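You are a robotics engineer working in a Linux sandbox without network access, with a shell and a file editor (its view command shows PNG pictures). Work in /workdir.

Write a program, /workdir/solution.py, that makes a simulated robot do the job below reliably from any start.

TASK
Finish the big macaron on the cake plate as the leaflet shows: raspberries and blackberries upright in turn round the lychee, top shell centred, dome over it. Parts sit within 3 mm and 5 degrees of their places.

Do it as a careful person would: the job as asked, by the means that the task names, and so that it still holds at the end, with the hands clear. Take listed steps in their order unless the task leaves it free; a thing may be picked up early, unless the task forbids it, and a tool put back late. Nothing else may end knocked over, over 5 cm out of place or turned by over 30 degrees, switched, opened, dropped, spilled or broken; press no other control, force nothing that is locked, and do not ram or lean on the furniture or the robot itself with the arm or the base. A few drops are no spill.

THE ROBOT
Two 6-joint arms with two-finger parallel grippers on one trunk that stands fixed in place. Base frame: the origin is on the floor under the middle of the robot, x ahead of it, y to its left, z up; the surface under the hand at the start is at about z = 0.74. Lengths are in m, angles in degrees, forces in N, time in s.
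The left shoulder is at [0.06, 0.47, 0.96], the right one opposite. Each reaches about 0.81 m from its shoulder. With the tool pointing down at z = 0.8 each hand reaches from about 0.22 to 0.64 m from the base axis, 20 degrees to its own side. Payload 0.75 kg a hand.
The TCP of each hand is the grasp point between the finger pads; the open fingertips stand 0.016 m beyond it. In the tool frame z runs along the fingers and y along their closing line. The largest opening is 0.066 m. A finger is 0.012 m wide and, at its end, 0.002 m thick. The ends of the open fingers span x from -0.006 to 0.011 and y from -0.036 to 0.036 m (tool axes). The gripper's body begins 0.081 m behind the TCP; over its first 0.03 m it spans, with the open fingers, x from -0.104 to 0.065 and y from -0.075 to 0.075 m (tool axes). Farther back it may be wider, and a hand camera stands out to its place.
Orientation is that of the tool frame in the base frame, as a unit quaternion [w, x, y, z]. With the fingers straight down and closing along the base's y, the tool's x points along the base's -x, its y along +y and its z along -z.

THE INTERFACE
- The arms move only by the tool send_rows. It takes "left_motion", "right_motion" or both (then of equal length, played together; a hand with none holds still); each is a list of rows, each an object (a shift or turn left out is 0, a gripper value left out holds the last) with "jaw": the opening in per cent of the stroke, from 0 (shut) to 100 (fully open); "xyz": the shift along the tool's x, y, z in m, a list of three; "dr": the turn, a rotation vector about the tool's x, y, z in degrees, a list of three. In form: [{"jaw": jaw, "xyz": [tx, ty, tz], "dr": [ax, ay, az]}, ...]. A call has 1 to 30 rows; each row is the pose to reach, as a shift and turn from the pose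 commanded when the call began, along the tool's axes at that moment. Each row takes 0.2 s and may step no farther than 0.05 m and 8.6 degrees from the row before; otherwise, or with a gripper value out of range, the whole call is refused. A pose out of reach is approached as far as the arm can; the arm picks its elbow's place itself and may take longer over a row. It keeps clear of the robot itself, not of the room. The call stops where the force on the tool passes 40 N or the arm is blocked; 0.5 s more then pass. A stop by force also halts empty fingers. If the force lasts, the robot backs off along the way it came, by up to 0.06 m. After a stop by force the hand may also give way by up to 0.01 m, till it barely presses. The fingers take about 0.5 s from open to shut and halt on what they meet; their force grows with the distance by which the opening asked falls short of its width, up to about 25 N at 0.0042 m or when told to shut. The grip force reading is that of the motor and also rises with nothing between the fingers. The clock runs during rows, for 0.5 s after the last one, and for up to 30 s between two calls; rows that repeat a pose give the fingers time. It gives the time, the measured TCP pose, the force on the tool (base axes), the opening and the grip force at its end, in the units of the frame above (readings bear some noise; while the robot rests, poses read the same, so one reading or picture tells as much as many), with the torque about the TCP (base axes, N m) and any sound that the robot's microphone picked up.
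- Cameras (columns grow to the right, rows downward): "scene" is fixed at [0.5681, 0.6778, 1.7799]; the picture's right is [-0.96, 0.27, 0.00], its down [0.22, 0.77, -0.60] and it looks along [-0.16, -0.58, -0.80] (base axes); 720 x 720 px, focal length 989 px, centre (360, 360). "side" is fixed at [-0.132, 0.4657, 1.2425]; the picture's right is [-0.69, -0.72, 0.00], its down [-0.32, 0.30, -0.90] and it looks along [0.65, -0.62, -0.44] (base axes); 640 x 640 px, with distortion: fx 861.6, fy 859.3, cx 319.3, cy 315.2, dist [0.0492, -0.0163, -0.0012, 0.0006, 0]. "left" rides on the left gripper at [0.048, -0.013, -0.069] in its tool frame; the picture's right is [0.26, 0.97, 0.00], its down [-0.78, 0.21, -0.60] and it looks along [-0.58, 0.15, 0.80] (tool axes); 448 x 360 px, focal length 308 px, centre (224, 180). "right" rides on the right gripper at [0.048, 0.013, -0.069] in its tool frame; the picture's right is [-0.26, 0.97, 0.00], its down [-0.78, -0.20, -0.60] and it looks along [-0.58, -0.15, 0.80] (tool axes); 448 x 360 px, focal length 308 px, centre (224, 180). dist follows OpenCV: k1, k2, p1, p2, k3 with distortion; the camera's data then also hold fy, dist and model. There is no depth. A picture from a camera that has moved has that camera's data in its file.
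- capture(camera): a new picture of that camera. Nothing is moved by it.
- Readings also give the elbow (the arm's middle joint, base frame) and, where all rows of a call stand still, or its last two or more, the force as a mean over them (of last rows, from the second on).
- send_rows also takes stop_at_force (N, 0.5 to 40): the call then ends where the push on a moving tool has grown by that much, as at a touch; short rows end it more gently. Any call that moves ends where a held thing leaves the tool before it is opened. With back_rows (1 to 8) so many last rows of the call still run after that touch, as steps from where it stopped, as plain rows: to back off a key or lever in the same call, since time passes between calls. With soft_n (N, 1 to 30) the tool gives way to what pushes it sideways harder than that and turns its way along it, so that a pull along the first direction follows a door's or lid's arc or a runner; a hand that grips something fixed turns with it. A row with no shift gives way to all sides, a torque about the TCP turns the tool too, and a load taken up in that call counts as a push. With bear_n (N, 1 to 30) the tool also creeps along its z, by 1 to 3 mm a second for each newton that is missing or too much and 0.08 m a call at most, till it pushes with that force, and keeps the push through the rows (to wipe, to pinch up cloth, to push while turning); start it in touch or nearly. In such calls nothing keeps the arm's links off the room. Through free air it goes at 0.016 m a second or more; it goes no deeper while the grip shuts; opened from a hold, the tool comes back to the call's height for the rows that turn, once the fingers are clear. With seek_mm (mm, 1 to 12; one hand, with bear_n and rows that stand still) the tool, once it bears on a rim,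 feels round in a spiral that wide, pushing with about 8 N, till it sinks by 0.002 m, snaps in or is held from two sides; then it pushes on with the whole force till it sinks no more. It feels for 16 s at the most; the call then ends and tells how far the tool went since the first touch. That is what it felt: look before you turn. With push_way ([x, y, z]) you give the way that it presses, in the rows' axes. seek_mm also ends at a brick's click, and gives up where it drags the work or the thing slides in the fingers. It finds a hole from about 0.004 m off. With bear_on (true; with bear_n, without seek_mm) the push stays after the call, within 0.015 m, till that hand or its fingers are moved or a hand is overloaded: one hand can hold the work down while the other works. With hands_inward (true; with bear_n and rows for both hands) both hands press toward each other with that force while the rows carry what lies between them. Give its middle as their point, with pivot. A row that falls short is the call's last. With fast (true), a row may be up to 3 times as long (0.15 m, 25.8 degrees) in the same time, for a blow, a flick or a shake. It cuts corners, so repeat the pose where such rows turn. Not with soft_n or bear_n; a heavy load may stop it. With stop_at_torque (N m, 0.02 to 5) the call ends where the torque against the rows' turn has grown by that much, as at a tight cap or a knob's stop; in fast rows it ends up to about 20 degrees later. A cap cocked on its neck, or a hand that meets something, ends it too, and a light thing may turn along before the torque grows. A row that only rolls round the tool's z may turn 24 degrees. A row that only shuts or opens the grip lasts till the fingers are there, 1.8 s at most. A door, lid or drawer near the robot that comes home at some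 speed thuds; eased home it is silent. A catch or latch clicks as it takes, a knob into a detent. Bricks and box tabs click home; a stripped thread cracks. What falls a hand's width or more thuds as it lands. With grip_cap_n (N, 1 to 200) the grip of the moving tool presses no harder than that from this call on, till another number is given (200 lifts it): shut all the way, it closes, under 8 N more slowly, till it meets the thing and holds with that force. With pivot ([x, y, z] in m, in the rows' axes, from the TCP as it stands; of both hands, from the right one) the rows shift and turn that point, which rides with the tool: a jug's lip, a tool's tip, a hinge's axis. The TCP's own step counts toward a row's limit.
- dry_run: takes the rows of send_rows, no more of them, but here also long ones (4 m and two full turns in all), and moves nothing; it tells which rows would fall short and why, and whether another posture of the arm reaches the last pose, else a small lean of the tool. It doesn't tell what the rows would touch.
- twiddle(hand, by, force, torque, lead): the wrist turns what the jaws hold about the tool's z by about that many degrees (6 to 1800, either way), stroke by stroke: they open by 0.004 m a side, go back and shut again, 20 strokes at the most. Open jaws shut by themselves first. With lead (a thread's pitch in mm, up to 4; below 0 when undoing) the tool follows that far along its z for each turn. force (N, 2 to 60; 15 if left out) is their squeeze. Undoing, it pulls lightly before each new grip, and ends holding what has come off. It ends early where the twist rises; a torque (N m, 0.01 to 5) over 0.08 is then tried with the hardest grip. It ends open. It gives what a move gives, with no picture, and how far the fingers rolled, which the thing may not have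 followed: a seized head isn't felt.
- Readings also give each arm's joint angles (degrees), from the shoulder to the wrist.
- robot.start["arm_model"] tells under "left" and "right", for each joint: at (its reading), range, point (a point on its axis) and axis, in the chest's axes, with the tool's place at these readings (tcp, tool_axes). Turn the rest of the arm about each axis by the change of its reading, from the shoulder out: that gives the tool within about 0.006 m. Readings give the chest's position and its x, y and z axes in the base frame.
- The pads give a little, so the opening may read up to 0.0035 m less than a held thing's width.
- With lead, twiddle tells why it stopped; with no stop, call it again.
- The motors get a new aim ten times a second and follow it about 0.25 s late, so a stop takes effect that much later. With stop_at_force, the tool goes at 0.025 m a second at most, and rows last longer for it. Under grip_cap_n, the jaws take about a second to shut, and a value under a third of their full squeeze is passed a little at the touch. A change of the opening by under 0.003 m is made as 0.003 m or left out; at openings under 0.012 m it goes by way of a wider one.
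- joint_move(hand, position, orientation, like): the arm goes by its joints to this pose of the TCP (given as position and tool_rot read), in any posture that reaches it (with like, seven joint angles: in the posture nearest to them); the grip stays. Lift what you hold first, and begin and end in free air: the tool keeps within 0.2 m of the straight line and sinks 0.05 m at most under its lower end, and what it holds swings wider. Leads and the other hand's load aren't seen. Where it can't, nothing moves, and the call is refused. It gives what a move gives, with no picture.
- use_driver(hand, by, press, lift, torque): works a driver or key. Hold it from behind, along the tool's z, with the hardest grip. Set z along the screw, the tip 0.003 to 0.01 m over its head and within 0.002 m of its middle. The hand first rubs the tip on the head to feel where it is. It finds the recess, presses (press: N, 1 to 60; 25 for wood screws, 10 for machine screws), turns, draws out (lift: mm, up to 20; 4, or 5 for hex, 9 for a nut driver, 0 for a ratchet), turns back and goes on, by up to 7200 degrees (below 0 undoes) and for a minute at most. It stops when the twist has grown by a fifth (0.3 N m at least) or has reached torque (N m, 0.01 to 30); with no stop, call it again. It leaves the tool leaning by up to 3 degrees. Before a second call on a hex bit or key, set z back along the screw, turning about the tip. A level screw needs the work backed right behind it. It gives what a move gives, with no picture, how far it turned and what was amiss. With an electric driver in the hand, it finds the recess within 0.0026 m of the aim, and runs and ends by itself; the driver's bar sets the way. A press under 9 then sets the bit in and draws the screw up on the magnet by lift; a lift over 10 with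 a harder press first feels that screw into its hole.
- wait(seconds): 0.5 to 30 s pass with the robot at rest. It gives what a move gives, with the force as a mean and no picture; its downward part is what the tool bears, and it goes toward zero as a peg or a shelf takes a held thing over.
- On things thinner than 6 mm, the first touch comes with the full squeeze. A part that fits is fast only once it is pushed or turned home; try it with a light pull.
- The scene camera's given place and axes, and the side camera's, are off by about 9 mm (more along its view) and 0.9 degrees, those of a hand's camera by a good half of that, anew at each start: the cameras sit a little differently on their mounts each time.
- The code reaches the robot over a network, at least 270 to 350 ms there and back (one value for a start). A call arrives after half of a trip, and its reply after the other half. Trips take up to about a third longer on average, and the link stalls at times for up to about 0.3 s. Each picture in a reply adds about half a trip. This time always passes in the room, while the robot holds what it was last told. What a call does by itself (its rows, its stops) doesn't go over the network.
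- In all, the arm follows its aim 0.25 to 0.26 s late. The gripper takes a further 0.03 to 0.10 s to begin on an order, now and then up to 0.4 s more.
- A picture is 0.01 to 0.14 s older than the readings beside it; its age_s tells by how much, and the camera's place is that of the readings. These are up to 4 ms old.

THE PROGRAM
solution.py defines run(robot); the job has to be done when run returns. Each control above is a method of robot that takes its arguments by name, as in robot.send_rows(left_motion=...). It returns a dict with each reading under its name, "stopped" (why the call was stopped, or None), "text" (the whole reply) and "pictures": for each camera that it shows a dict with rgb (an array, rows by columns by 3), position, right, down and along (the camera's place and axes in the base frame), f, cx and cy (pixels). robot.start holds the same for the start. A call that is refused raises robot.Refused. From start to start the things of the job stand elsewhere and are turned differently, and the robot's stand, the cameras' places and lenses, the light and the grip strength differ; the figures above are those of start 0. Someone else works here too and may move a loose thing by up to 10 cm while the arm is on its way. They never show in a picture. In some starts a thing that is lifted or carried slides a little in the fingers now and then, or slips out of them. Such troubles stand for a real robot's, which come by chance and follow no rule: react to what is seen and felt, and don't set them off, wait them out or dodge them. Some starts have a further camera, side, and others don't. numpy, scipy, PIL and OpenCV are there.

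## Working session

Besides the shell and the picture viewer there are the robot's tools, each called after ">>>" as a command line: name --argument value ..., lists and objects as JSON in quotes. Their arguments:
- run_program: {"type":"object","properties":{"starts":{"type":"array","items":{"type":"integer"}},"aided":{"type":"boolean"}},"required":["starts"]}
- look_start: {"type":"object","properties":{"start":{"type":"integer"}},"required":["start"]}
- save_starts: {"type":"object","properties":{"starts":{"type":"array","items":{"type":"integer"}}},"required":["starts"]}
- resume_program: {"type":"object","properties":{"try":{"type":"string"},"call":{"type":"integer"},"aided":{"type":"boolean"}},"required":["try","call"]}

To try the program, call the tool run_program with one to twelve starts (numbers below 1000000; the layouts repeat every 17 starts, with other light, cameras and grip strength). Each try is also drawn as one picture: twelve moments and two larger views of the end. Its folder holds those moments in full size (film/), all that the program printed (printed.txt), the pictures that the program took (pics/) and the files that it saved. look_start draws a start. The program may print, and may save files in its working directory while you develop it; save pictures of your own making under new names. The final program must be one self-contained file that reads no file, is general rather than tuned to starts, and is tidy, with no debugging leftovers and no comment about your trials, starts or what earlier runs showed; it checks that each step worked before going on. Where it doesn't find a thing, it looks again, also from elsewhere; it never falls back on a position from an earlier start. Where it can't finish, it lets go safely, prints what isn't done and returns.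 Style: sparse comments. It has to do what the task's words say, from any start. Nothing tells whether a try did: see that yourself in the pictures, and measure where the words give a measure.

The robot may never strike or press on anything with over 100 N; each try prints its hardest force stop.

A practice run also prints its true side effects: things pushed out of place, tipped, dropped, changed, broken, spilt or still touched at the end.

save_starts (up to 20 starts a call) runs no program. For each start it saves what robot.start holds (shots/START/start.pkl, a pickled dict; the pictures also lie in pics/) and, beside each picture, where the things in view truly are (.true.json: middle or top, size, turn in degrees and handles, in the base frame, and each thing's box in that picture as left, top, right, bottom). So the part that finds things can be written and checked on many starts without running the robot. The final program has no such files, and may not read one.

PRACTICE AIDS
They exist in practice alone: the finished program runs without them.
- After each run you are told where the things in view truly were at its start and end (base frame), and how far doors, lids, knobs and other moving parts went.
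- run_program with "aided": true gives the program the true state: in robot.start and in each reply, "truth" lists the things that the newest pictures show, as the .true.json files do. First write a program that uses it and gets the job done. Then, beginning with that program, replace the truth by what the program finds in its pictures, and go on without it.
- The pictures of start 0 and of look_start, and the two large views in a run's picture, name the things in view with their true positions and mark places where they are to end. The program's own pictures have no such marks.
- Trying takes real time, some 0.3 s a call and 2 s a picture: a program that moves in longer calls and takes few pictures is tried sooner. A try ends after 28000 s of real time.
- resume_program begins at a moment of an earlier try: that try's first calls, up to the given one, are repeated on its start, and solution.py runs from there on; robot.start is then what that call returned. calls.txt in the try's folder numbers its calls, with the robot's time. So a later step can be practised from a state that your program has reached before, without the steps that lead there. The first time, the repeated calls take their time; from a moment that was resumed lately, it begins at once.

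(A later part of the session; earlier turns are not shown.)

```bash
cd /workdir && ls && cat mk.sh && wc -l src/* dev/* && cat src/a_*.py src/b_*.py
```

```text
__pycache__
dev
mk.sh
pics
runs
shots
solution.py
src
start0
#!/bin/bash
cd /workdir
if [ $# -eq 0 ]; then cat src/[a-z]_*.py | grep -v '^ *dbg(' > solution.py; else cat src/[a-z]_*.py "$@" > solution.py; fi
python3 -m py_compile solution.py
   131 src/a_kin.py
   106 src/b_things.py
   200 src/c_vision.py
   108 src/c_x_berry.py
   299 src/d_arm.py
   223 src/e_table.py
   197 src/f_plan.py
   428 src/g_job.py
    22 dev/berrydata.py
    59 dev/ctl0.py
    70 dev/dbg.py
    34 dev/e1.py
    34 dev/e2.py
    12 dev/ev.py
    40 dev/explib.py
    28 dev/kin.py
    19 dev/moved.py
    11 dev/near.py
    27 dev/off.py
    31 dev/relstat.py
    12 dev/sheet.py
    24 dev/snap.py
    25 dev/vis0.py
    45 dev/x1.py
    12 dev/x2.py
    17 dev/x3.py
    23 dev/x4.py
  2237 total
"""Finishes the berry macaron: berries, lychee, top shell and dome, guided by the hand cameras."""
import copy
import functools
import itertools
from collections import namedtuple

import cv2
import numpy as np
from scipy.ndimage import map_coordinates
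from scipy.optimize import least_squares
from scipy.spatial.transform import Rotation

rad = np.radians
norm = np.linalg.norm
MM = 1e-3
UP = np.array([0.0, 0.0, 1.0])
JOINTS = [0, 1, 3, 4, 5, 6]


def turn(vector):
    return cv2.Rodrigues(np.asarray(vector, float))[0]


def turn_of(matrix):
    return cv2.Rodrigues(np.asarray(matrix, float))[0].ravel()


def tidy(matrix):
    u, _, v = np.linalg.svd(np.asarray(matrix, float))
    return u @ v


def wrap(value, period=360.0):
    return (value + period / 2) % period - period / 2


def ring(n, phase=0.0):
    a = phase + np.arange(n) * 2 * np.pi / n
    return np.stack([np.cos(a), np.sin(a), 0 * a], 1)


def at(xy, z):
    return np.array([xy[0], xy[1], z])


def gap(a, b):
    return float(np.hypot(a[0] - b[0], a[1] - b[1]))


def bearing(vector):
    return float(np.degrees(np.arctan2(vector[1], vector[0])))


def angle(a, b):
    """Degrees between two unit vectors."""
    return float(np.degrees(np.arccos(np.clip(a @ b, -1, 1))))


def facing(yaw, tilt=0.0):
    """Tool axes with a level closing line; the fingertips lean towards yaw by tilt."""
    return turn([0, 0, rad(yaw)]) @ turn([0, -rad(tilt), 0]) @ np.diag([-1.0, 1.0, -1.0])


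class Chain:
    """Kinematics of one arm."""

    def __init__(self, start, side):
        model = start["arm_model"][side]
        origin, axes = np.array(start["chest position"]), np.array(start["chest axes"]).T
        self.home = rad(model["at"])[JOINTS]
        self.limits = rad(model["range"])[JOINTS]
        self.points = np.array(model["point"])[JOINTS] @ axes.T + origin
        self.axes = np.array(model["axis"])[JOINTS] @ axes.T
        self.axes /= norm(self.axes, axis=1)[:, None]
        self.p = axes @ np.array(model["tcp"]) + origin
        self.R = tidy(axes @ np.array(model["tool_axes"]).T)
        self.shoulder = self.points[1]

    def frames(self, q):
        R, t, points, axes = np.eye(3), np.zeros(3), [], []
        for point, axis, change in zip(self.points, self.axes, q - self.home):
            points.append(R @ point + t)
            axes.append(R @ axis)
            R = R @ turn(axis * change)
            t = points[-1] - R @ point
        return R @ self.p + t, R @ self.R, np.array(points), np.array(axes)

    def pose(self, q):
        return self.frames(q)[:2]

    def jacobian(self, q):
        p, R, points, axes = self.frames(q)
        return p, R, np.vstack([np.cross(axes, p - points).T, axes.T])

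    def seed(self, p, R):
        """Closed-form joint angles with the elbow up, or None out of reach."""
        elbow, wrist = self.points[2], self.points[4]
        was, now = wrist - self.shoulder, p + R @ self.R.T @ (wrist - self.p) - self.shoulder
        a, b = norm(elbow - self.shoulder), norm(wrist - elbow)
        if not abs(a - b) + 0.02 < norm(now) < a + b - 0.002:
            return None

        def angles(w):
            d = norm(w)
            return np.array([rad(bearing(w)) * np.sign(self.axes[0, 2]),
                             -np.arcsin(w[2] / d) - np.arccos((a * a + d * d - b * b) / (2 * a * d)),
                             -np.arccos((a * a + b * b - d * d) / (2 * a * b))])

        q = self.home.copy()
        q[:3] += wrap(angles(now) - angles(was), 2 * np.pi)
        axes = self.frames(q)[3]
        along, across = axes[3] * np.sign(self.axes[3] @ (wrist - elbow)), axes[4]
        below = np.cross(across, along)
        q[3] -= np.arctan2(R[:, 2] @ across, R[:, 2] @ below) * np.sign(np.cross(across, below) @ axes[3])
        q[4] = np.arccos(np.clip(R[:, 2] @ along, -1, 1))
        _, reached, _, axes = self.frames(q)
        q[5] = wrap(q[5] + turn_of(R @ reached.T) @ axes[5], 2 * np.pi)
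        return q

    def solve(self, p, R, q):
        q = q.copy()
        for _ in range(30):
            pp, RR, J = self.jacobian(q)
            error = np.r_[p - pp, turn_of(R @ RR.T)]
            if np.abs(error).max() < 2e-5:
                return q
            step = np.linalg.solve(J.T @ J + 1e-7 * np.eye(6), J.T @ error)
            q += step / max(1.0, np.abs(step).max() / 0.3)
        return None


TABLE = 0.740
DISH_FLOOR, WELL_FLOOR, CREAM_TOP = TABLE + 0.004, TABLE + 0.030, TABLE + 0.035
TRUNK_FRONT, TRUNK_TOP = 0.168, 0.87
WELL_RING = 0.03205
STROKE, PAD_X, TIP_Z = 0.066, 0.0033, 0.0167


def lathe(profile, n=48):
    """Surface points of a round thing from (radius, height) pairs in mm."""
    profile = np.array(profile, float)
    return (ring(n) * profile[:, :1, None] + UP * profile[:, 1:, None]).reshape(-1, 3) * MM


def ramp(value, low, high):
    return np.clip((value - low) / (high - low), 0, 1)


class Outline:
    """A convex outline, the picture channel that rises across it, and the least rise."""

    def __init__(self, points, channel, rise, count):
        self.points, self.channel, self.rise, self.count = points, channel, rise, count


class Grip:
    """How a part is held, in mm: its width, the fingertips' height on it, how deep it sits between the pads, how
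    much wider the jaws go to let go, and how high above its place it arrives and is let go. The force is in N."""

    def __init__(self, *sizes, force):
        self.width, self.low, self.depth, self.release, self.hover, self.drop = np.array(sizes) * MM
        self.force = force

    def base(self, tilt):
        """Where the base of the upright part lies in the tool frame."""
        height = self.low + 0.005 * abs(np.sin(rad(tilt))) + self.depth * np.cos(rad(tilt))
        return np.array([PAD_X, 0, TIP_Z - self.depth]) - facing(0, tilt)[2] * height


class Kind:
    """A sort of part. solids are (radius, top, rounding) in mm, the gripped one first;
    blob and middle are the radius and height of the patch that has its colour."""

    def __init__(self, name, solids, blob, middle, colour, outlines, grip=None, yaws=(0,)):
        self.name, self.colour, self.outlines, self.grip, self.yaws = name, colour, outlines, grip, yaws
        self.solids, self.blob, self.middle = np.array(solids) * MM, blob * MM, middle * MM
        self.radius, self.height = self.solids[:, :2].max(0)
        radius, top, rounding = solids[-1]
        self.hull = lathe([(radius, 0), (radius, top - rounding), (radius - rounding, top), (radius / 2, 0)], 24)


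class Thing:
    """A part on the map: p is the point of the floor under its centre, R its turn about that centre."""

    def __init__(self, kind, p, R=np.eye(3)):
        self.kind, self.p, self.R = kind, p, R

    def centre(self):
        return self.p + UP * self.kind.middle

    def base(self):
        return self.centre() - self.R[:, 2] * self.kind.middle

    def points(self):
        return self.kind.outlines[0].points @ self.R.T + self.base()

    def lean(self):
        return angle(self.R[:, 2], UP)


BERRY_SHAPE = lathe([(6.7, 0.4), (7.9, 2), (8.6, 3.6), (9.0, 5), (9.3, 8), (9.14, 10.8), (8.65, 13.3),
                     (7.85, 15.5), (6.75, 17.4), (5.4, 18.9), (3.8, 20.1), (1.5, 20.9)], 32)
LYCHEE_SHAPE = lathe([(10.3, 0.4), (11.8, 2.3), (12.7, 4.2), (13.3, 6), (13.7, 9.5), (13.4, 11.6),
                      (12.5, 13.8), (11.0, 16), (9.1, 18), (7.5, 19)], 32)
SHELL_SHAPE = lathe([(45.5, 0.5), (45.9, 4), (45, 8), (39, 11.5), (30, 14)], 72)
ROSE_SHAPE = lathe([(11.9, 17), (13.15, 22), (13.8, 28), (9.2, 33)])
KNOB_SHAPE = lathe([(10.6, 92.2), (11.6, 103), (11.6, 114), (10.35, 116)])
DISH_SHAPE = np.vstack([lathe([(14, 11), (13, 2)], 32) + corner for corner in ring(4, np.pi / 4) * 0.1004])
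WELLS = ring(8) * WELL_RING
BERRY_GRIP = Grip(18.2, 4.8, 3, 7, 28, 1.5, force=4)

RASPBERRY = Kind("raspberry", [(9.4, 21, 9)], 9.5, 10, lambda v: ramp(v.rg, 0.4, 0.7),
                 [Outline(BERRY_SHAPE, "green", 0.13, 48)], BERRY_GRIP)
BLACKBERRY = Kind("blackberry", [(9.4, 21, 9)], 9.5, 10,
                  lambda v: ramp(v.green, 0.75, 0.5) * ramp(v.rg, 0.3, 0.12) * ramp(v.gb, -0.08, -0.2),
                  [Outline(BERRY_SHAPE, "green", 0.13, 48)], BERRY_GRIP)
LYCHEE = Kind("lychee", [(13.7, 19, 8)], 13.7, 10,
              lambda v: ramp(v.gb, -0.31, -0.22) * ramp(v.rg, -0.05, -0.11) * ramp(v.green, 0.6, 0.9),
              [Outline(LYCHEE_SHAPE, "cool", 0.022, 48)], Grip(26.5, 5.5, 3, 5, 28, 1.5, force=4))
SHELL = Kind("top shell", [(14, 33, 4), (46, 16, 8)], 46, 8, lambda v: ramp(v.rg - v.gb, 0.33, 0.5),
             [Outline(SHELL_SHAPE, "unpink", 0.06, 72), Outline(ROSE_SHAPE, "unred", 0.1, 40)],
             Grip(26, 19, 6, 12, 20, 2.5, force=5))
DOME = Kind("dome", [(12, 116, 2), (66, 93, 40)], 12, 107, lambda v: ramp(v.gb, 0.12, 0.35),
            [Outline(KNOB_SHAPE, "cool", 0.08, 48)], Grip(22.5, 100, 7, 14, 88, 1.5, force=22))
PLATE = Kind("cake plate", [(45.5, 35, 0), (60, 17, 0), (78, 10, 0)], 78, 12,
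             lambda v: ramp(v.gb, -0.07, -0.16) * ramp(v.green, 0.4, 0.6),
             [Outline(lathe([(78.05, 10.2), (77.9, 5.1)], 120), "warm", 0.06, 96)])
DISH = Kind("fruit dish", [(85, 4, 0)], 90, 5, PLATE.colour, [Outline(DISH_SHAPE, "warm", 0.06, 96)],
            yaws=range(0, 90, 15))
BERRIES = (RASPBERRY, BLACKBERRY)
FRUIT = BERRIES + (LYCHEE,)
LYCHEE_ON_CREAM = Outline(LYCHEE_SHAPE, "dark", 0.3, 64)
CREAM_EDGE = Outline(lathe([(44.4, 35), (44.4, 30.8)], 96), "cool", 0.025, 64)
WELL_EDGES = ([Outline(lathe([(11.1, 35)], 32) + well, "light", 0.04, 20) for well in WELLS]
              + [Outline(lathe([(15.7, 35)], 32), "light", 0.04, 28)])
```

```bash
cd /workdir && cat src/c_*.py src/d_*.py
```

```text
def wood_colour(rgb):
    """Share and colour of the table top in a picture; it serves as the white balance."""
    pixels = cv2.blur(rgb.astype(np.float32), (5, 5))[::3, ::3].reshape(-1, 3) + 5
    rg, gb = np.log(pixels[:, 0] / pixels[:, 1]), np.log(pixels[:, 1] / pixels[:, 2])
    wood = (rg > 0.05) & (rg < 0.36) & (gb > 0.18) & (gb < 0.6) & (rg + gb > 0.36) & (pixels[:, 0] > 70)
    return wood.mean(), np.median(pixels[wood] if wood.any() else pixels, axis=0)


class Match:
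    """A fitted pose; seen is the share of the outline in view, support the share of that on edges."""

    def __init__(self, p, R, seen=0.0, support=0.0):
        self.p, self.R, self.seen, self.support = p, R, seen, support

    def merit(self):
        return self.seen * self.support ** 2

    def good(self, seen=0.25):
        return self.seen > seen and self.support > 0.55

    def thing(self, kind):
        return Thing(kind, self.p + (self.R[:, 2] - UP) * kind.middle, self.R)


class View:
    """One picture, with colours relative to the table top, and the pose of its camera."""

    def __init__(self, picture, wood):
        rgb = cv2.GaussianBlur((picture["rgb"].astype(np.float32) + 5) / np.float32(wood), (0, 0), 0.6)
        self.red, self.green, blue = cv2.split(rgb)
        self.rg, self.gb = np.log(self.red / self.green), np.log(self.green / blue)
        self.channels = {"green": self.green, "light": np.log(self.green), "dark": -np.log(self.green),
                         "cool": -self.gb, "warm": self.rg + self.gb, "unpink": self.gb - self.rg, "unred": -self.rg,
                         "finger": np.minimum(self.red, 0.75)}
        self.f = picture["f"]
        self.centre = np.array([picture["cx"], picture["cy"]]) - 0.5
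        self.p = np.array(picture["position"], float)
        self.R = tidy(np.array([picture["right"], picture["down"], picture["along"]]).T)
        self.hidden = np.zeros(self.red.shape, np.uint8)
        self.arm = None

    def pixels(self, local):
        return local[..., :2] / np.maximum(local[..., 2:], 1e-3) * self.f + self.centre

    def project(self, points):
        return self.pixels((points - self.p) @ self.R)

    def scale(self, point):
        return self.f / max((point - self.p) @ self.R[:, 2], 1e-3)

    def slide(self, point, z):
        """Where the line of sight through a point meets the height z."""
        return self.p + (point - self.p) * (z - self.p[2]) / (point[2] - self.p[2])

    def settle(self, kind, p, z):
        """Where a thing stands, its distance weighed between its size in the picture and the floor z."""
        ray = p + UP * kind.middle - self.p
        size, floor = (0.008 + 0.05 * MM / kind.blob) ** -2, (ray[2] / MM) ** 2
        return p + ray * floor / (size + floor) * (z - p[2]) / ray[2]

    def middle(self):
        return self.slide(self.p + self.R[:, 2], TABLE)

    def sample(self, image, uv, outside=0.0):
        return map_coordinates(image, [uv[..., 1], uv[..., 0]], order=1, cval=outside, output=np.float32)

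    def shows(self, points):
        return self.sample(self.hidden, self.project(points), 1) < 0.01

    def hide(self, points, margin=2):
        hull = cv2.convexHull(np.int32(np.clip(self.project(points), -3000, 3000).round()))
        cv2.fillConvexPoly(self.hidden, hull, 1)
        cv2.polylines(self.hidden, [hull], True, 1, 2 * margin)

    def hide_trunk(self):
        rows, columns = np.ogrid[:self.hidden.shape[0], :self.hidden.shape[1]]
        ahead, up = (((columns - self.centre[0]) * self.R[k, 0] + (rows - self.centre[1]) * self.R[k, 1]) / self.f
                     + self.R[k, 2] for k in (0, 2))
        self.hidden[(self.p[2] - TRUNK_TOP) * ahead < (self.p[0] - TRUNK_FRONT) * up] |= self.p[2] > TRUNK_TOP

    def without(self, things):
        """A copy in which these things are hidden too."""
        view = copy.copy(self)
        view.hidden = self.hidden.copy()
        for thing in things:
            if self.scale(thing.p) < self.f / 0.03:
                view.hide(thing.points())
        return view

    def from_above(self, image, centre, half, z, step):
        """The picture laid on a level plane: rows run along y, columns along x."""
        line = np.arange(-half, half + step / 2, step)
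        grid = np.stack(np.broadcast_arrays(centre[0] + line, centre[1] + line[:, None], z), -1)
        uv = self.project(grid).astype(np.float32)
        valid = cv2.remap(np.float32(self.hidden == 0), uv, None, cv2.INTER_LINEAR)
        return cv2.remap(np.float32(image), uv, None, cv2.INTER_LINEAR) * valid, valid, grid

    def contour(self, points, count):
        """Evenly spaced points on the silhouette, with their outward normals in the picture."""
        uv = self.project(points)
        hull = cv2.convexHull(np.float32(uv), returnPoints=False).ravel()
        hull = np.r_[hull, hull[0]]
        sides = np.diff(uv[hull], axis=0)
        lengths = np.maximum(norm(sides, axis=1), 1e-9)
        ends = np.cumsum(lengths)
        along = (np.arange(count) + 0.5) * ends[-1] / count
        k = np.searchsorted(ends, along)
        left = ((ends[k] - along) / lengths[k])[:, None]
        return points[hull[k]] * left + points[hull[k + 1]] * (1 - left), sides[k, ::-1] * [1, -1] / lengths[k, None]

    def edges(self, channel, uv, normals, span, rise):
        """The steepest rise within span pixels along each normal, and whether there is one."""
        steps = np.arange(-span - 1, span + 1.01, 0.25)
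        lines = uv[:, None] + steps[:, None] * normals[:, None]
        values = self.sample(self.channels[channel], lines, np.nan)
        values[self.sample(self.hidden, lines, 1) > 0.5] = np.nan
        slope = values[:, 8:] - values[:, :-8]
        best = np.nan_to_num(slope, nan=-9).argmax(1)
        k, rows = np.clip(best, 1, slope.shape[1] - 2), np.arange(len(uv))
        before, peak, after = slope[rows, k - 1], slope[rows, k], slope[rows, k + 1]
        found = (k == best) & (peak > rise) & np.isfinite(before + after)
        shift = np.where(found, 0.125 * (before - after) / np.minimum(before - 2 * peak + after, -1e-9), 0)
        return uv + (steps[4:-4][k] + shift)[:, None] * normals, found, np.isfinite(slope[:, slope.shape[1] // 2])

    def pulls(self, outline, p, R, span):
        """Per outline point: the pixels to its edge, how a shift and turn change that, found, in view."""
        points, normals = self.contour(outline.points @ R.T + p, outline.count)
        uv, local = self.project(points), (points - self.p) @ self.R
        edges, found, visible = self.edges(outline.channel, uv, normals, np.ceil(span), outline.rise)
        pull = np.c_[normals, -(normals * local[:, :2]).sum(1) / local[:, 2]] * self.f / local[:, 2:] @ self.R.T
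        return ((edges - uv) * normals).sum(1), np.c_[pull, np.cross(points - p, pull)], found, visible

    def scan(self, outline, p, reach):
        """The level shift within reach under which an upright outline lies best on its edges."""
        line = np.linspace(-reach, reach, 29)
        shifts = np.array([(x, y, 0) for x in line for y in line if np.hypot(x, y) <= reach])
        points, normals = self.contour(outline.points + p, outline.count)
        uv, channel = self.project(points + shifts[:, None]), self.channels[outline.channel]
        shown = self.sample(self.hidden, uv, 1) < 0.5
        score = (np.tanh((self.sample(channel, uv + normals) - self.sample(channel, uv - normals)) / outline.rise)
                 * shown).mean(1)
        return Match(p + shifts[score.argmax()], np.eye(3), shown[score.argmax()].mean(), score.max())

    def coloured(self, kind, p):
        """How much of a thing standing at p has its colour."""
        shares = (0.7, 0.9) if kind is PLATE else (0.25, 0.55)
        spots = np.vstack([ring(12) * kind.blob * share for share in shares]) + p + UP * kind.middle
        spots = spots[self.shows(spots)]
        return float(self.sample(kind.colour(self), self.project(spots)).mean()) if len(spots) > 3 else 0.0

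    def blobs(self, kind, centre, half, z, most=8):
        """Places where a patch of the thing's colour and size stands out, the clearest first."""
        step = kind.blob / 8
        colour, valid, grid = self.from_above(kind.colour(self), centre, half + 2 * kind.blob, z + kind.middle, step)
        inner, outer = (cv2.GaussianBlur(colour, (0, 0), s) / (cv2.GaussianBlur(valid, (0, 0), s) + 0.1)
                        for s in (4.5, 10))
        score = inner - outer
        peaks = (score == cv2.dilate(score, np.ones((11, 11)))) & (score > 0.07)
        peaks &= norm(grid[..., :2] - centre[:2], axis=-1) < half
        return [at(point, z) for point in grid[peaks][np.argsort(-score[peaks])][:most]]

    def find(self, kind, centre, half, z, rise=0.003, most=8):
        """The things of one kind that stand within half of centre, at about the height z."""
        found = []
        for p in self.blobs(kind, centre, half, z, most):
            match = max((self.fit(kind.outlines[:1], p, turn(UP * rad(yaw)), 0.3 * kind.blob + MM, rise,
                                  lean=1.5 * (kind.blob > 0.04), spin=20 * (len(kind.yaws) > 1))
                         for yaw in kind.yaws), key=Match.merit)
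            if (match.good(0.4) and self.coloured(kind, match.p) > 0.4
                    and abs(match.p[2] - z) < 4 * rise + MM and all(gap(match.p, m.p) > kind.blob for m in found)):
                found.append(match)
        return found

    def fit(self, outlines, p, R=np.eye(3), reach=0.004, rise=0.0, lean=0.0, spin=0.0, drift=0.02):
        """Fits outlines to the picture's edges, starting within reach of p.

        drift and rise (m), lean and spin (degrees) tell how far the place, height, tilt and yaw may be off.
        """
        loose = np.maximum([drift, drift, rise, rad(lean), rad(lean), rad(spin)], 1e-6)
        moved = np.zeros(6)
        span = max(reach * self.scale(p), 2.5)
        for left in range(9, -1, -1):
            if self.scale(p) > self.f / 0.03:
                return Match(p, R)
            parts = [self.pulls(outline, p, R, span) for outline in outlines]
            miss, J, found, visible = (np.concatenate(column) for column in zip(*parts))
            if left == 0 or found.sum() < 6:
                break
            step, width = np.zeros(6), max(0.7, span / 4)
            for soft in (3, 1.5, 1, 1):
                weighted = J.T * (found / (1 + ((miss - J @ step) / (soft * width)) ** 2) / width ** 2)
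                step = np.linalg.solve(weighted @ J + np.diag(loose ** -2), weighted @ miss - moved / loose ** 2)
            p, R, moved = p + step[:3], turn(step[3:]) @ R, moved + step
            if span <= 2.5 and norm(step[:3]) < 0.1 * MM and norm(step[3:]) < rad(0.2):
                break
            span = max(2.5, span * 0.55)
        close = (found & (np.abs(miss) < max(1.0, 0.7 * MM * self.scale(p))))[visible]
        return Match(p, R, visible.mean(), close.mean() if len(close) else 0.0)


# A berry's drupelets about its centre, ring by ring: count, phase, radius and height in mm.
DRUPELETS = np.vstack([ring(count, phase * np.pi / count) * radius + UP * (height - 10)
                       for count, phase, radius, height in ((5, 1, 2.6, 18.8), (9, 0, 5.1, 16.2), (11, 1, 6.6, 13.3),
                                                            (12, 0, 7.1, 9.6), (12, 1, 6.9, 6.0), (10, 0, 5.6, 2.5))])
DRUPELET = 2.35
SPOTS = np.linspace(-16, 16, 97, dtype=np.float32)
CORE = np.s_[12:-12:2, 12:-12:2]


def detail(image, mask, blur):
    """The fine pattern of an image within a mask."""
    mask = np.atleast_3d(np.float32(mask))
    fine, coarse = (np.atleast_3d(cv2.GaussianBlur(np.atleast_3d(np.float32(image)) * mask, (0, 0), s))
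                    / np.atleast_3d(cv2.GaussianBlur(mask, (0, 0), s) + 1e-4) for s in (blur, 3.5))
    return np.squeeze((fine - coarse) * mask)


def draw_berry(R, shift, distance):
    """Shadings of a berry seen along z on the grid of SPOTS, and the inside of its silhouette."""
    centres = DRUPELETS @ R.T
    centres = np.float32(centres[centres[:, 2] < 3.5] + shift)
    x, y = ((SPOTS[:, None] * (1 + centres[:, 2] / distance) - centres[:, k]) / DRUPELET for k in (0, 1))
    z = np.sqrt(np.maximum((1 - x * x) - (y * y)[:, None], 0))
    nearest = ((z > 0) * (99 - centres[:, 2] + DRUPELET * z)).argmax(-1)
    rows, columns = np.indices(nearest.shape)
    z = z[rows, columns, nearest]
    x, y = x[columns, nearest] * (z > 0), y[rows, nearest] * (z > 0)
    inside = cv2.erode(cv2.dilate(np.uint8(z > 0), np.ones((3, 3))), np.ones((7, 7))) > 0
    peak = np.square(z * z)
    return np.dstack([peak * peak, np.square(1 - z) * (1 - z), z, x, y, x * peak, y * peak]), inside


@functools.cache
def berry_gallery(count=700):
    """A berry drawn from all sides: its turns, its patterns and their masks."""
    turns = [turn([np.arccos(1 - (2 * k + 1) / count), 0, 0]) @ turn(UP * 2.39996 * k) for k in range(count)]
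    drawn = (draw_berry(R, np.zeros(3), 115) for R in turns)
    patterns, masks = zip(*[(detail(shadings[..., 0] + 2.5 * shadings[..., 1], inside, 1.1)[CORE].ravel(),
                             inside[CORE].ravel()) for shadings, inside in drawn])
    return np.array(turns), np.array(patterns), np.float32(masks)


class BerryPatch:
    """The picture round a berry, from which its pose is read by the pattern of its drupelets."""

    def __init__(self, view, centre):
        self.centre, self.distance = centre, norm(centre - view.p) / MM
        along = (centre - view.p) / norm(centre - view.p)
        right = np.cross(view.R[:, 1], along)
        self.axes = tidy(np.array([right, np.cross(along, right), along]).T)
        uv = view.project(centre + (SPOTS[:, None] * self.axes[:, 0] + SPOTS[:, None, None] * self.axes[:, 1]) * MM)
        light = np.log(view.sample(view.green, uv, 1) + 0.03)
        self.shown = (view.sample(view.hidden, uv, 1) < 0.01) & (light < np.median(light[33:64, 33:64]) + 0.9)
        pattern = detail(light, self.shown, 0.6)
        self.pattern = pattern / (np.sqrt(cv2.GaussianBlur(pattern ** 2, (0, 0), 5)) + 0.02)

    def guesses(self, reach, R, most):
        """Turns and shifts in the patch's axes at which the gallery fits, the best first."""
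        turns, patterns, masks = berry_gallery()
        n = min(6, int(reach / MM * 1.5))
        steps = [(i, j) for i in range(-n, n + 1) for j in range(-n, n + 1) if i * i + j * j <= n * n + 1]
        guesses = []
        for roll in range(0, 360, 8):
            spin = turn(UP * rad(roll))
            allowed = np.flatnonzero(np.einsum("nij,ij->n", turns, (self.axes @ spin).T @ R) > 0.99 + 2 * np.cos(rad(most)))
            if not len(allowed):
                continue
            turned = cv2.warpAffine(self.pattern, cv2.getRotationMatrix2D((48, 48), roll, 1), self.pattern.shape)
            cuts = np.array([np.roll(turned, (-2 * j, -2 * i), (0, 1))[CORE].ravel() for i, j in steps])
            scores = cuts @ patterns[allowed].T
< truncated lines 271-317 >
...d: its centre and axes in the tool frame.
Load = namedtuple("Load", "kind centre R")


class Trouble(Exception):
    """A step did not work out."""


def patch(a, b, c, d, step):
    """Points over the four-sided face a-b-d-c, given in mm."""
    a, b, c, d = (np.array(corner, float) for corner in (a, b, c, d))
    u = np.linspace(0, 1, int(max(norm(b - a), norm(d - c)) / step) + 2)[:, None, None]
    v = np.linspace(0, 1, int(max(norm(c - a), norm(d - b)) / step) + 2)[:, None]
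    return ((a + (b - a) * u) * (1 - v) + (c + (d - c) * u) * v).reshape(-1, 3) * MM


FINGER = np.vstack([patch((-2, 0, 16.7), (8.5, 0, 16.7), (-9, 1, -3), (12.5, 1, -3), 4),
                    patch((-2, 2, 16.7), (8.5, 2, 16.7), (-9, 10, -3), (12.5, 10.5, -3), 4),
                    patch((-9, 10, -3), (12.5, 10.5, -3), (-27, 34, -60), (25, 34, -60), 16),
                    patch((-9, 1, -3), (12.5, 1, -3), (-27, 6, -60), (25, 6, -60), 22),
                    patch((25, 8, -60), (25, 30, -60), (66, 12, -78), (66, 30, -78), 16)])
BODY = np.vstack([patch((-25, -76, -76), (25, -76, -76), (-25, 76, -76), (25, 76, -76), 20),
                  patch((42, -20, -63), (42, 20, -63), (62, -20, -74), (62, 20, -74), 16),
                  patch((-40, -24, -84), (-40, 24, -84), (-104, -24, -98), (-104, 24, -98), 20),
                  patch((-128, -24, -120), (-128, 24, -120), (-118, -24, -150), (-118, 24, -150), 25)])


def hand_points(width):
    finger = FINGER + [0, width / 2, 0]
    return np.vstack([finger, finger * [1, -1, 1], BODY])


class Arm:
    """One arm with its camera. Poses and joint angles are the true ones, as far as they are calibrated."""

    def __init__(self, robot, side):
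        self.robot, self.side = robot, side
        self.chain = Chain(robot.start, side)
        self.mirror = np.array([1, 1 if side == "left" else -1, 1])
        self.joint_error, self.mount, self.finger_mount, self.lift = np.zeros(6), np.zeros(6), np.zeros(6), 0.0
        self.drag = np.zeros((2, 6))
        self.sightings, self.landmarks = [], []
        self.wood = (0.0, None)
        self.load, self.parked = None, False
        self.read(robot.start)
        self.aim = self.motors + self.lag(self.q, 0)

    def read(self, reply):
        w, x, y, z = reply[self.side + "_tool_rot"]
        q = rad(reply[self.side + "_joint angles"])[JOINTS]
        p, R, J = self.chain.jacobian(q)
        error = np.r_[reply[self.side + "_position"] - p, turn_of(Rotation.from_quat([x, y, z, w]).as_matrix() @ R.T)]
        weight = np.repeat([0.05 * MM, rad(0.07)], 3) ** -2.0
        self.motors = q + np.linalg.solve(J.T * weight @ J + np.eye(6) / rad(0.15) ** 2, J.T * weight @ error)
        self.width = reply[self.side + "_grip_width"]

    @property
    def q(self):
        return self.motors + self.joint_error

    def pose(self, q=None):
        p, R = self.chain.pose(self.q if q is None else q)
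        return p + UP * self.lift, R

    def where(self, point):
        p, R = self.pose()
        return p + R @ point

    def joints_for(self, p, R, exact=True):
        """Joint angles for a tool pose, or None where the arm can't take it with room to spare."""
        p = p - UP * self.lift
        q = self.chain.seed(p, R)
        if q is not None and exact:
            q = self.chain.solve(p, R, q)
        if q is None:
            return None
        motors, limits, spare = q - self.joint_error, self.chain.limits, 0.0 if exact else 1.0
        ok = (np.all(motors > limits[:, 0] + rad(6 + 2 * spare)) and np.all(motors < limits[:, 1] - rad(0.6 + 1.2 * spare))
              and motors[4] > rad(10 + 3 * spare) and abs(motors[3]) < rad(100))
        return q if ok else None

    def outline(self, q, width):
        """Points on the hand and under the forearm."""
        p, R, points, _ = self.chain.frames(q)
        forearm = np.linspace(points[4], points[2], 8) - UP * 0.045
        return np.vstack([hand_points(width) @ R.T + p, forearm]) + UP * self.lift

    def raised(self, q, z):
        """The posture q with the tool lifted to the height z, and drawn in where the reach demands it."""
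        p, R = self.pose(q)
        inward = at(self.chain.shoulder - p, 0)
        options = (self.joints_for(at(p + inward * share, z), R) for share in np.arange(0, 0.4, 0.03))
        return next((option for option in options if option is not None), q) if z > p[2] else q

    def hold(self, thing):
        p, R = self.pose()
        self.load = Load(thing.kind, R.T @ (thing.centre() - p), R.T @ thing.R)

    def carried(self, q=None):
        """The part in the hand, in the base frame."""
        p, R = self.pose(q)
        return Thing(self.load.kind, p + R @ self.load.centre - UP * self.load.kind.middle, R @ self.load.R)

    def lag(self, q, way):
        """How far the command has to lead each joint that moves this way (-1, 0 or 1)."""
        p, R, points, _ = self.chain.frames(q)
        out = at(points[4] - points[1], 0)
        out /= norm(out)
        load = (0.5 * points[2] + points[4] + 0.65 * (p - 0.12 * R[:, 2]) - 2.15 * points[1]) @ out
        sag = rad([-0.05, 0.26 - 1.66 * load, -0.4, 0.0, 0.02, -0.07])
        friction = rad([0.13, 0.26 + 0.6 * load, 0.4, 0.09, 0.21, 0.13])
        return sag + way * friction + (self.drag[0] * (1 - way) + self.drag[1] * (1 + way)) / 2

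    def call(self, name, **arguments):
        try:
            reply = getattr(self.robot, name)(**arguments)
        except self.robot.Refused as refusal:
            raise Trouble(f"{name} was refused: {refusal}") from None
        self.read(reply)
        if reply["stopped"] or "short by" in reply["text"]:
            self.aim = self.motors
            raise Trouble(f"the {self.side} arm stopped: {reply['stopped'] or 'out of reach'}")

    def send(self, aims, width=None, **options):
        for first in range(0, len(aims), 30):
            p0, R0 = self.chain.pose(self.aim)
            rows = [{"xyz": (R0.T @ (p - p0)).tolist(), "dr": np.degrees(turn_of(R0.T @ R)).tolist()}
                    for p, R in map(self.chain.pose, aims[first:first + 30])]
            if width is not None:
                rows[0]["jaw"] = float(np.clip(100 * width / STROKE, 0, 100))
            self.call("send_rows", **{self.side + "_motion": rows}, **options)
            self.aim = aims[first:first + 30][-1]

    def swing(self, q):
        """Goes to a posture in free air by the robot's own joint move, which also sets the commanded pose."""
        aim = q + self.lag(q, 0) - self.joint_error
        p, R = self.chain.pose(aim)
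        x, y, z, w = Rotation.from_matrix(R).as_quat().tolist()
        self.call("joint_move", hand=self.side, position=p.tolist(), orientation=[w, x, y, z],
                  like=np.degrees(np.insert(aim, 2, 0)).tolist())
        self.aim = aim

    def follow(self, goals, pace=1.0, width=None, joints=True):
        """Runs through joint goals, easing in and out, with the joints' sag and friction made up for."""
        start = self.q
        path = [start]
        for goal in goals:
            (p0, R0), (p1, R1), origin = self.pose(path[-1]), self.pose(goal), path[-1]
            size = max(norm(p1 - p0) / 0.024, norm(turn_of(R1 @ R0.T)) / rad(4.4), np.abs(goal - origin).max() / rad(6))
            shares = np.linspace(0, 1, int(np.ceil(size / pace + 1e-6)) + 1)[1:]
            path += [origin + (goal - origin) * u * u * (3 - 2 * u) for u in shares]
        way, aims = np.zeros(6), []
        for before, after in zip(path, path[1:]):
            moving = (np.abs(after - before) > rad(0.02)) & joints
            previous, way = way, np.where(moving, np.sign(after - before), way)
            if (way != previous)[:3].any():
                aims.append(before + self.lag(before, way))
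            aims.append(after + self.lag(after, way))
        rest = path[-1] + self.lag(path[-1], 0)
        self.send([aim - self.joint_error for aim in aims + [aims[-1], aims[-1], rest]], width)
        short = np.clip(path[-1] - self.q, -rad(0.6), rad(0.6))
        self.drag += 0.25 * short * np.array([way < 0, way > 0])

    def solve(self, p, R):
        q = self.joints_for(p, R)
        if q is None:
            raise Trouble(f"the {self.side} arm can't reach {np.round(p, 3)}")
        return q

    def line(self, point, R, start, end):
        """Postures that take a point of the tool along a straight line."""
        return [self.solve(p - R @ point, R) for p in np.linspace(start, end, int(norm(end - start) / 0.035) + 2)]

    def bring(self, point, target, R, across, height):
        """Brings a point of the tool to a target close by; the wrist alone takes up the last bit."""
        for attempt in range(9):
            miss = target - self.where(point)
            askew = norm(turn_of(self.pose()[1] @ R.T))
            slack = 1 + 0.1 * attempt
            if norm(miss[:2]) < across * slack and abs(miss[2]) < height * slack and askew < rad(2.5):
                return
            J = self.chain.jacobian(self.q)[2]
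            wrist = (J[:3] + np.cross(J[3:].T, self.pose()[1] @ point).T)[:, 3:5]
            trim = np.linalg.solve(wrist[:2].T @ wrist[:2] + 0.02 ** 2 * np.eye(2), wrist[:2].T @ miss[:2])
            left = miss - wrist @ trim
            if askew + norm(trim) < rad(2.3) and abs(left[2]) < height * slack and norm(left[:2]) < across / 2:
                self.follow([self.q + np.r_[0, 0, 0, trim, 0]], joints=np.arange(6) > 2)
            else:
                self.follow([self.solve(target - R @ point, R)], 0.4)
        raise Trouble(f"the {self.side} hand doesn't get to its place")

    def set_jaws(self, width, force=None):
        options = {} if force is None else {"grip_cap_n": force}
        self.send([self.aim] * 2, width, **options)

    def camera_on_tool(self, mount):
        flip = np.diag(self.mirror)
        return (CAMERA_P * self.mirror + mount[:3] * MM,
                flip @ CAMERA_R @ np.diag(self.mirror[[1, 0, 2]]) @ turn(rad(mount[3:])))

    def place_camera(self, view):
        """Gives a view of this arm its camera pose as now calibrated, and hides the robot in it."""
        (p, R), (offset, axes) = self.pose(view.motors + self.joint_error), self.camera_on_tool(self.mount)
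        view.p, view.R = p + R @ offset, R @ axes
        view.hidden = np.zeros_like(view.hidden)
        view.hide_trunk()
        corners = np.array([np.add(start, np.multiply(way, t)) for start, way, _, _ in FINGER_LINES[1:] for t in (0, 66)])
        for side in (-1, 1):
            view.hide((corners * MM + [0, view.width / 2, 0]) * [1, side, 1] @ R.T + p)
        return view

    def look(self):
        picture = self.robot.capture(camera=self.side)["pictures"][self.side]
        self.wood = max(self.wood, wood_colour(picture["rgb"]), key=lambda wood: wood[0] + (wood[1] is not None))
        view = View(picture, self.wood[1])
        view.arm, view.motors, view.width = self, self.motors, self.width
        return self.place_camera(view)

    def calibrate_mount(self, views):
        """Finds where the camera sits on the hand from the fingers' silhouettes."""
        def pixels(view, points, mount):
            offset, axes = self.camera_on_tool(mount)
            return view.pixels((points - offset) @ axes)

        lines = []
        for view in map(copy.copy, views):
            view.hidden = np.zeros_like(view.hidden)
            for side in (-1, 1):
                for start, way, stretch, outward in FINGER_LINES:
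                    points = (np.add(start, np.outer(np.linspace(*stretch), way)) * MM + [0, view.width / 2, 0])
                    lines.append((view, points * [1, side, 1], np.multiply(way, [MM, side * MM, MM]), side * outward))
        mount = self.finger_mount
        for span in (30, 20, 12, 6, 3, 2):
            marks = []
            for view, points, way, outward in lines:
                uv = pixels(view, points, mount)
                along = pixels(view, points + 0.05 * way, mount) - uv
                normals = along[:, ::-1] * [outward, -outward] / norm(along, axis=1)[:, None]
                edges, found, _ = view.edges("finger", uv, normals, span, 0.12)
                marks.append((view, points[found], edges[found], normals[found]))

            def misses(x):
                return np.concatenate([((pixels(view, points, x) - edges) * normals).sum(1)
                                       for view, points, edges, normals in marks] + [0.5 * x / MOUNT_SPREAD])

            result = least_squares(misses, mount, loss="cauchy", f_scale=max(0.4, span / 5), max_nfev=10)
            mount = result.x
        self.finger_mount = self.mount = mount
        return np.sum(np.abs(result.fun) < 0.7) > 55 * len(views)

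    def note(self, view, kind, point, z, depth_share):
        """Keeps the sighting of a fixed point of known height z for the calibration."""
        local, spot = (point - view.p) @ view.R, view.slide(point, z)
        known = [k for k, (other, place) in enumerate(self.landmarks) if other is kind and gap(place, spot) < 0.02]
        if not known:
            self.landmarks.append((kind, spot))
        landmark = known[0] if known else len(self.landmarks) - 1
        sight = np.outer(local, local) / (local @ local)
        across = 0.25 * MM + 0.001 * norm(local)
        weight = (np.eye(3) - sight) / across + sight / (across + depth_share * norm(local))
        self.sightings.append((landmark, tuple(view.motors), local, weight, z))

    def calibrate_joints(self):
        """Fits the joints' zero errors so that every landmark stays put and at its height."""
        index, postures, local, weight, z = map(np.array, zip(*self.sightings))
        postures, posture = np.unique(postures, axis=0, return_inverse=True)

        def adopt(x):
            self.joint_error, self.lift = rad(x[:6]), x[6] * MM
            self.mount = self.finger_mount + x[7:]

        def misses(x):
            adopt(x)
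            offset, axes = self.camera_on_tool(self.mount)
            p, R = (np.array(part)[posture] for part in zip(*[self.pose(q + self.joint_error) for q in postures]))
            points = p + np.einsum("nij,nj->ni", R, offset + local @ axes.T) - np.outer(z, UP)
            W = weight @ (R @ axes).transpose(0, 2, 1)
            info = (W.transpose(0, 2, 1) @ W)[:, :2]
            A, b = np.zeros((index.max() + 1, 2, 2)), np.zeros((index.max() + 1, 2, 1))
            np.add.at(A, index, info[..., :2])
            np.add.at(b, index, info @ points[..., None])
            places = np.linalg.solve(A, b)[..., 0]
            self.landmarks = [(kind, place) for (kind, _), place in zip(self.landmarks, places)]
            points[:, :2] -= places[index]
            return np.r_[(W @ points[..., None]).ravel(), x / np.r_[JOINT_SPREAD, 1.5, 0.3, 0.3, 0.4, 0.15, 0.15, 0.15]]

        x = np.r_[np.degrees(self.joint_error), self.lift / MM, self.mount - self.finger_mount]
        misses(least_squares(misses, x, loss="soft_l1", f_scale=1.5, max_nfev=25).x)
```

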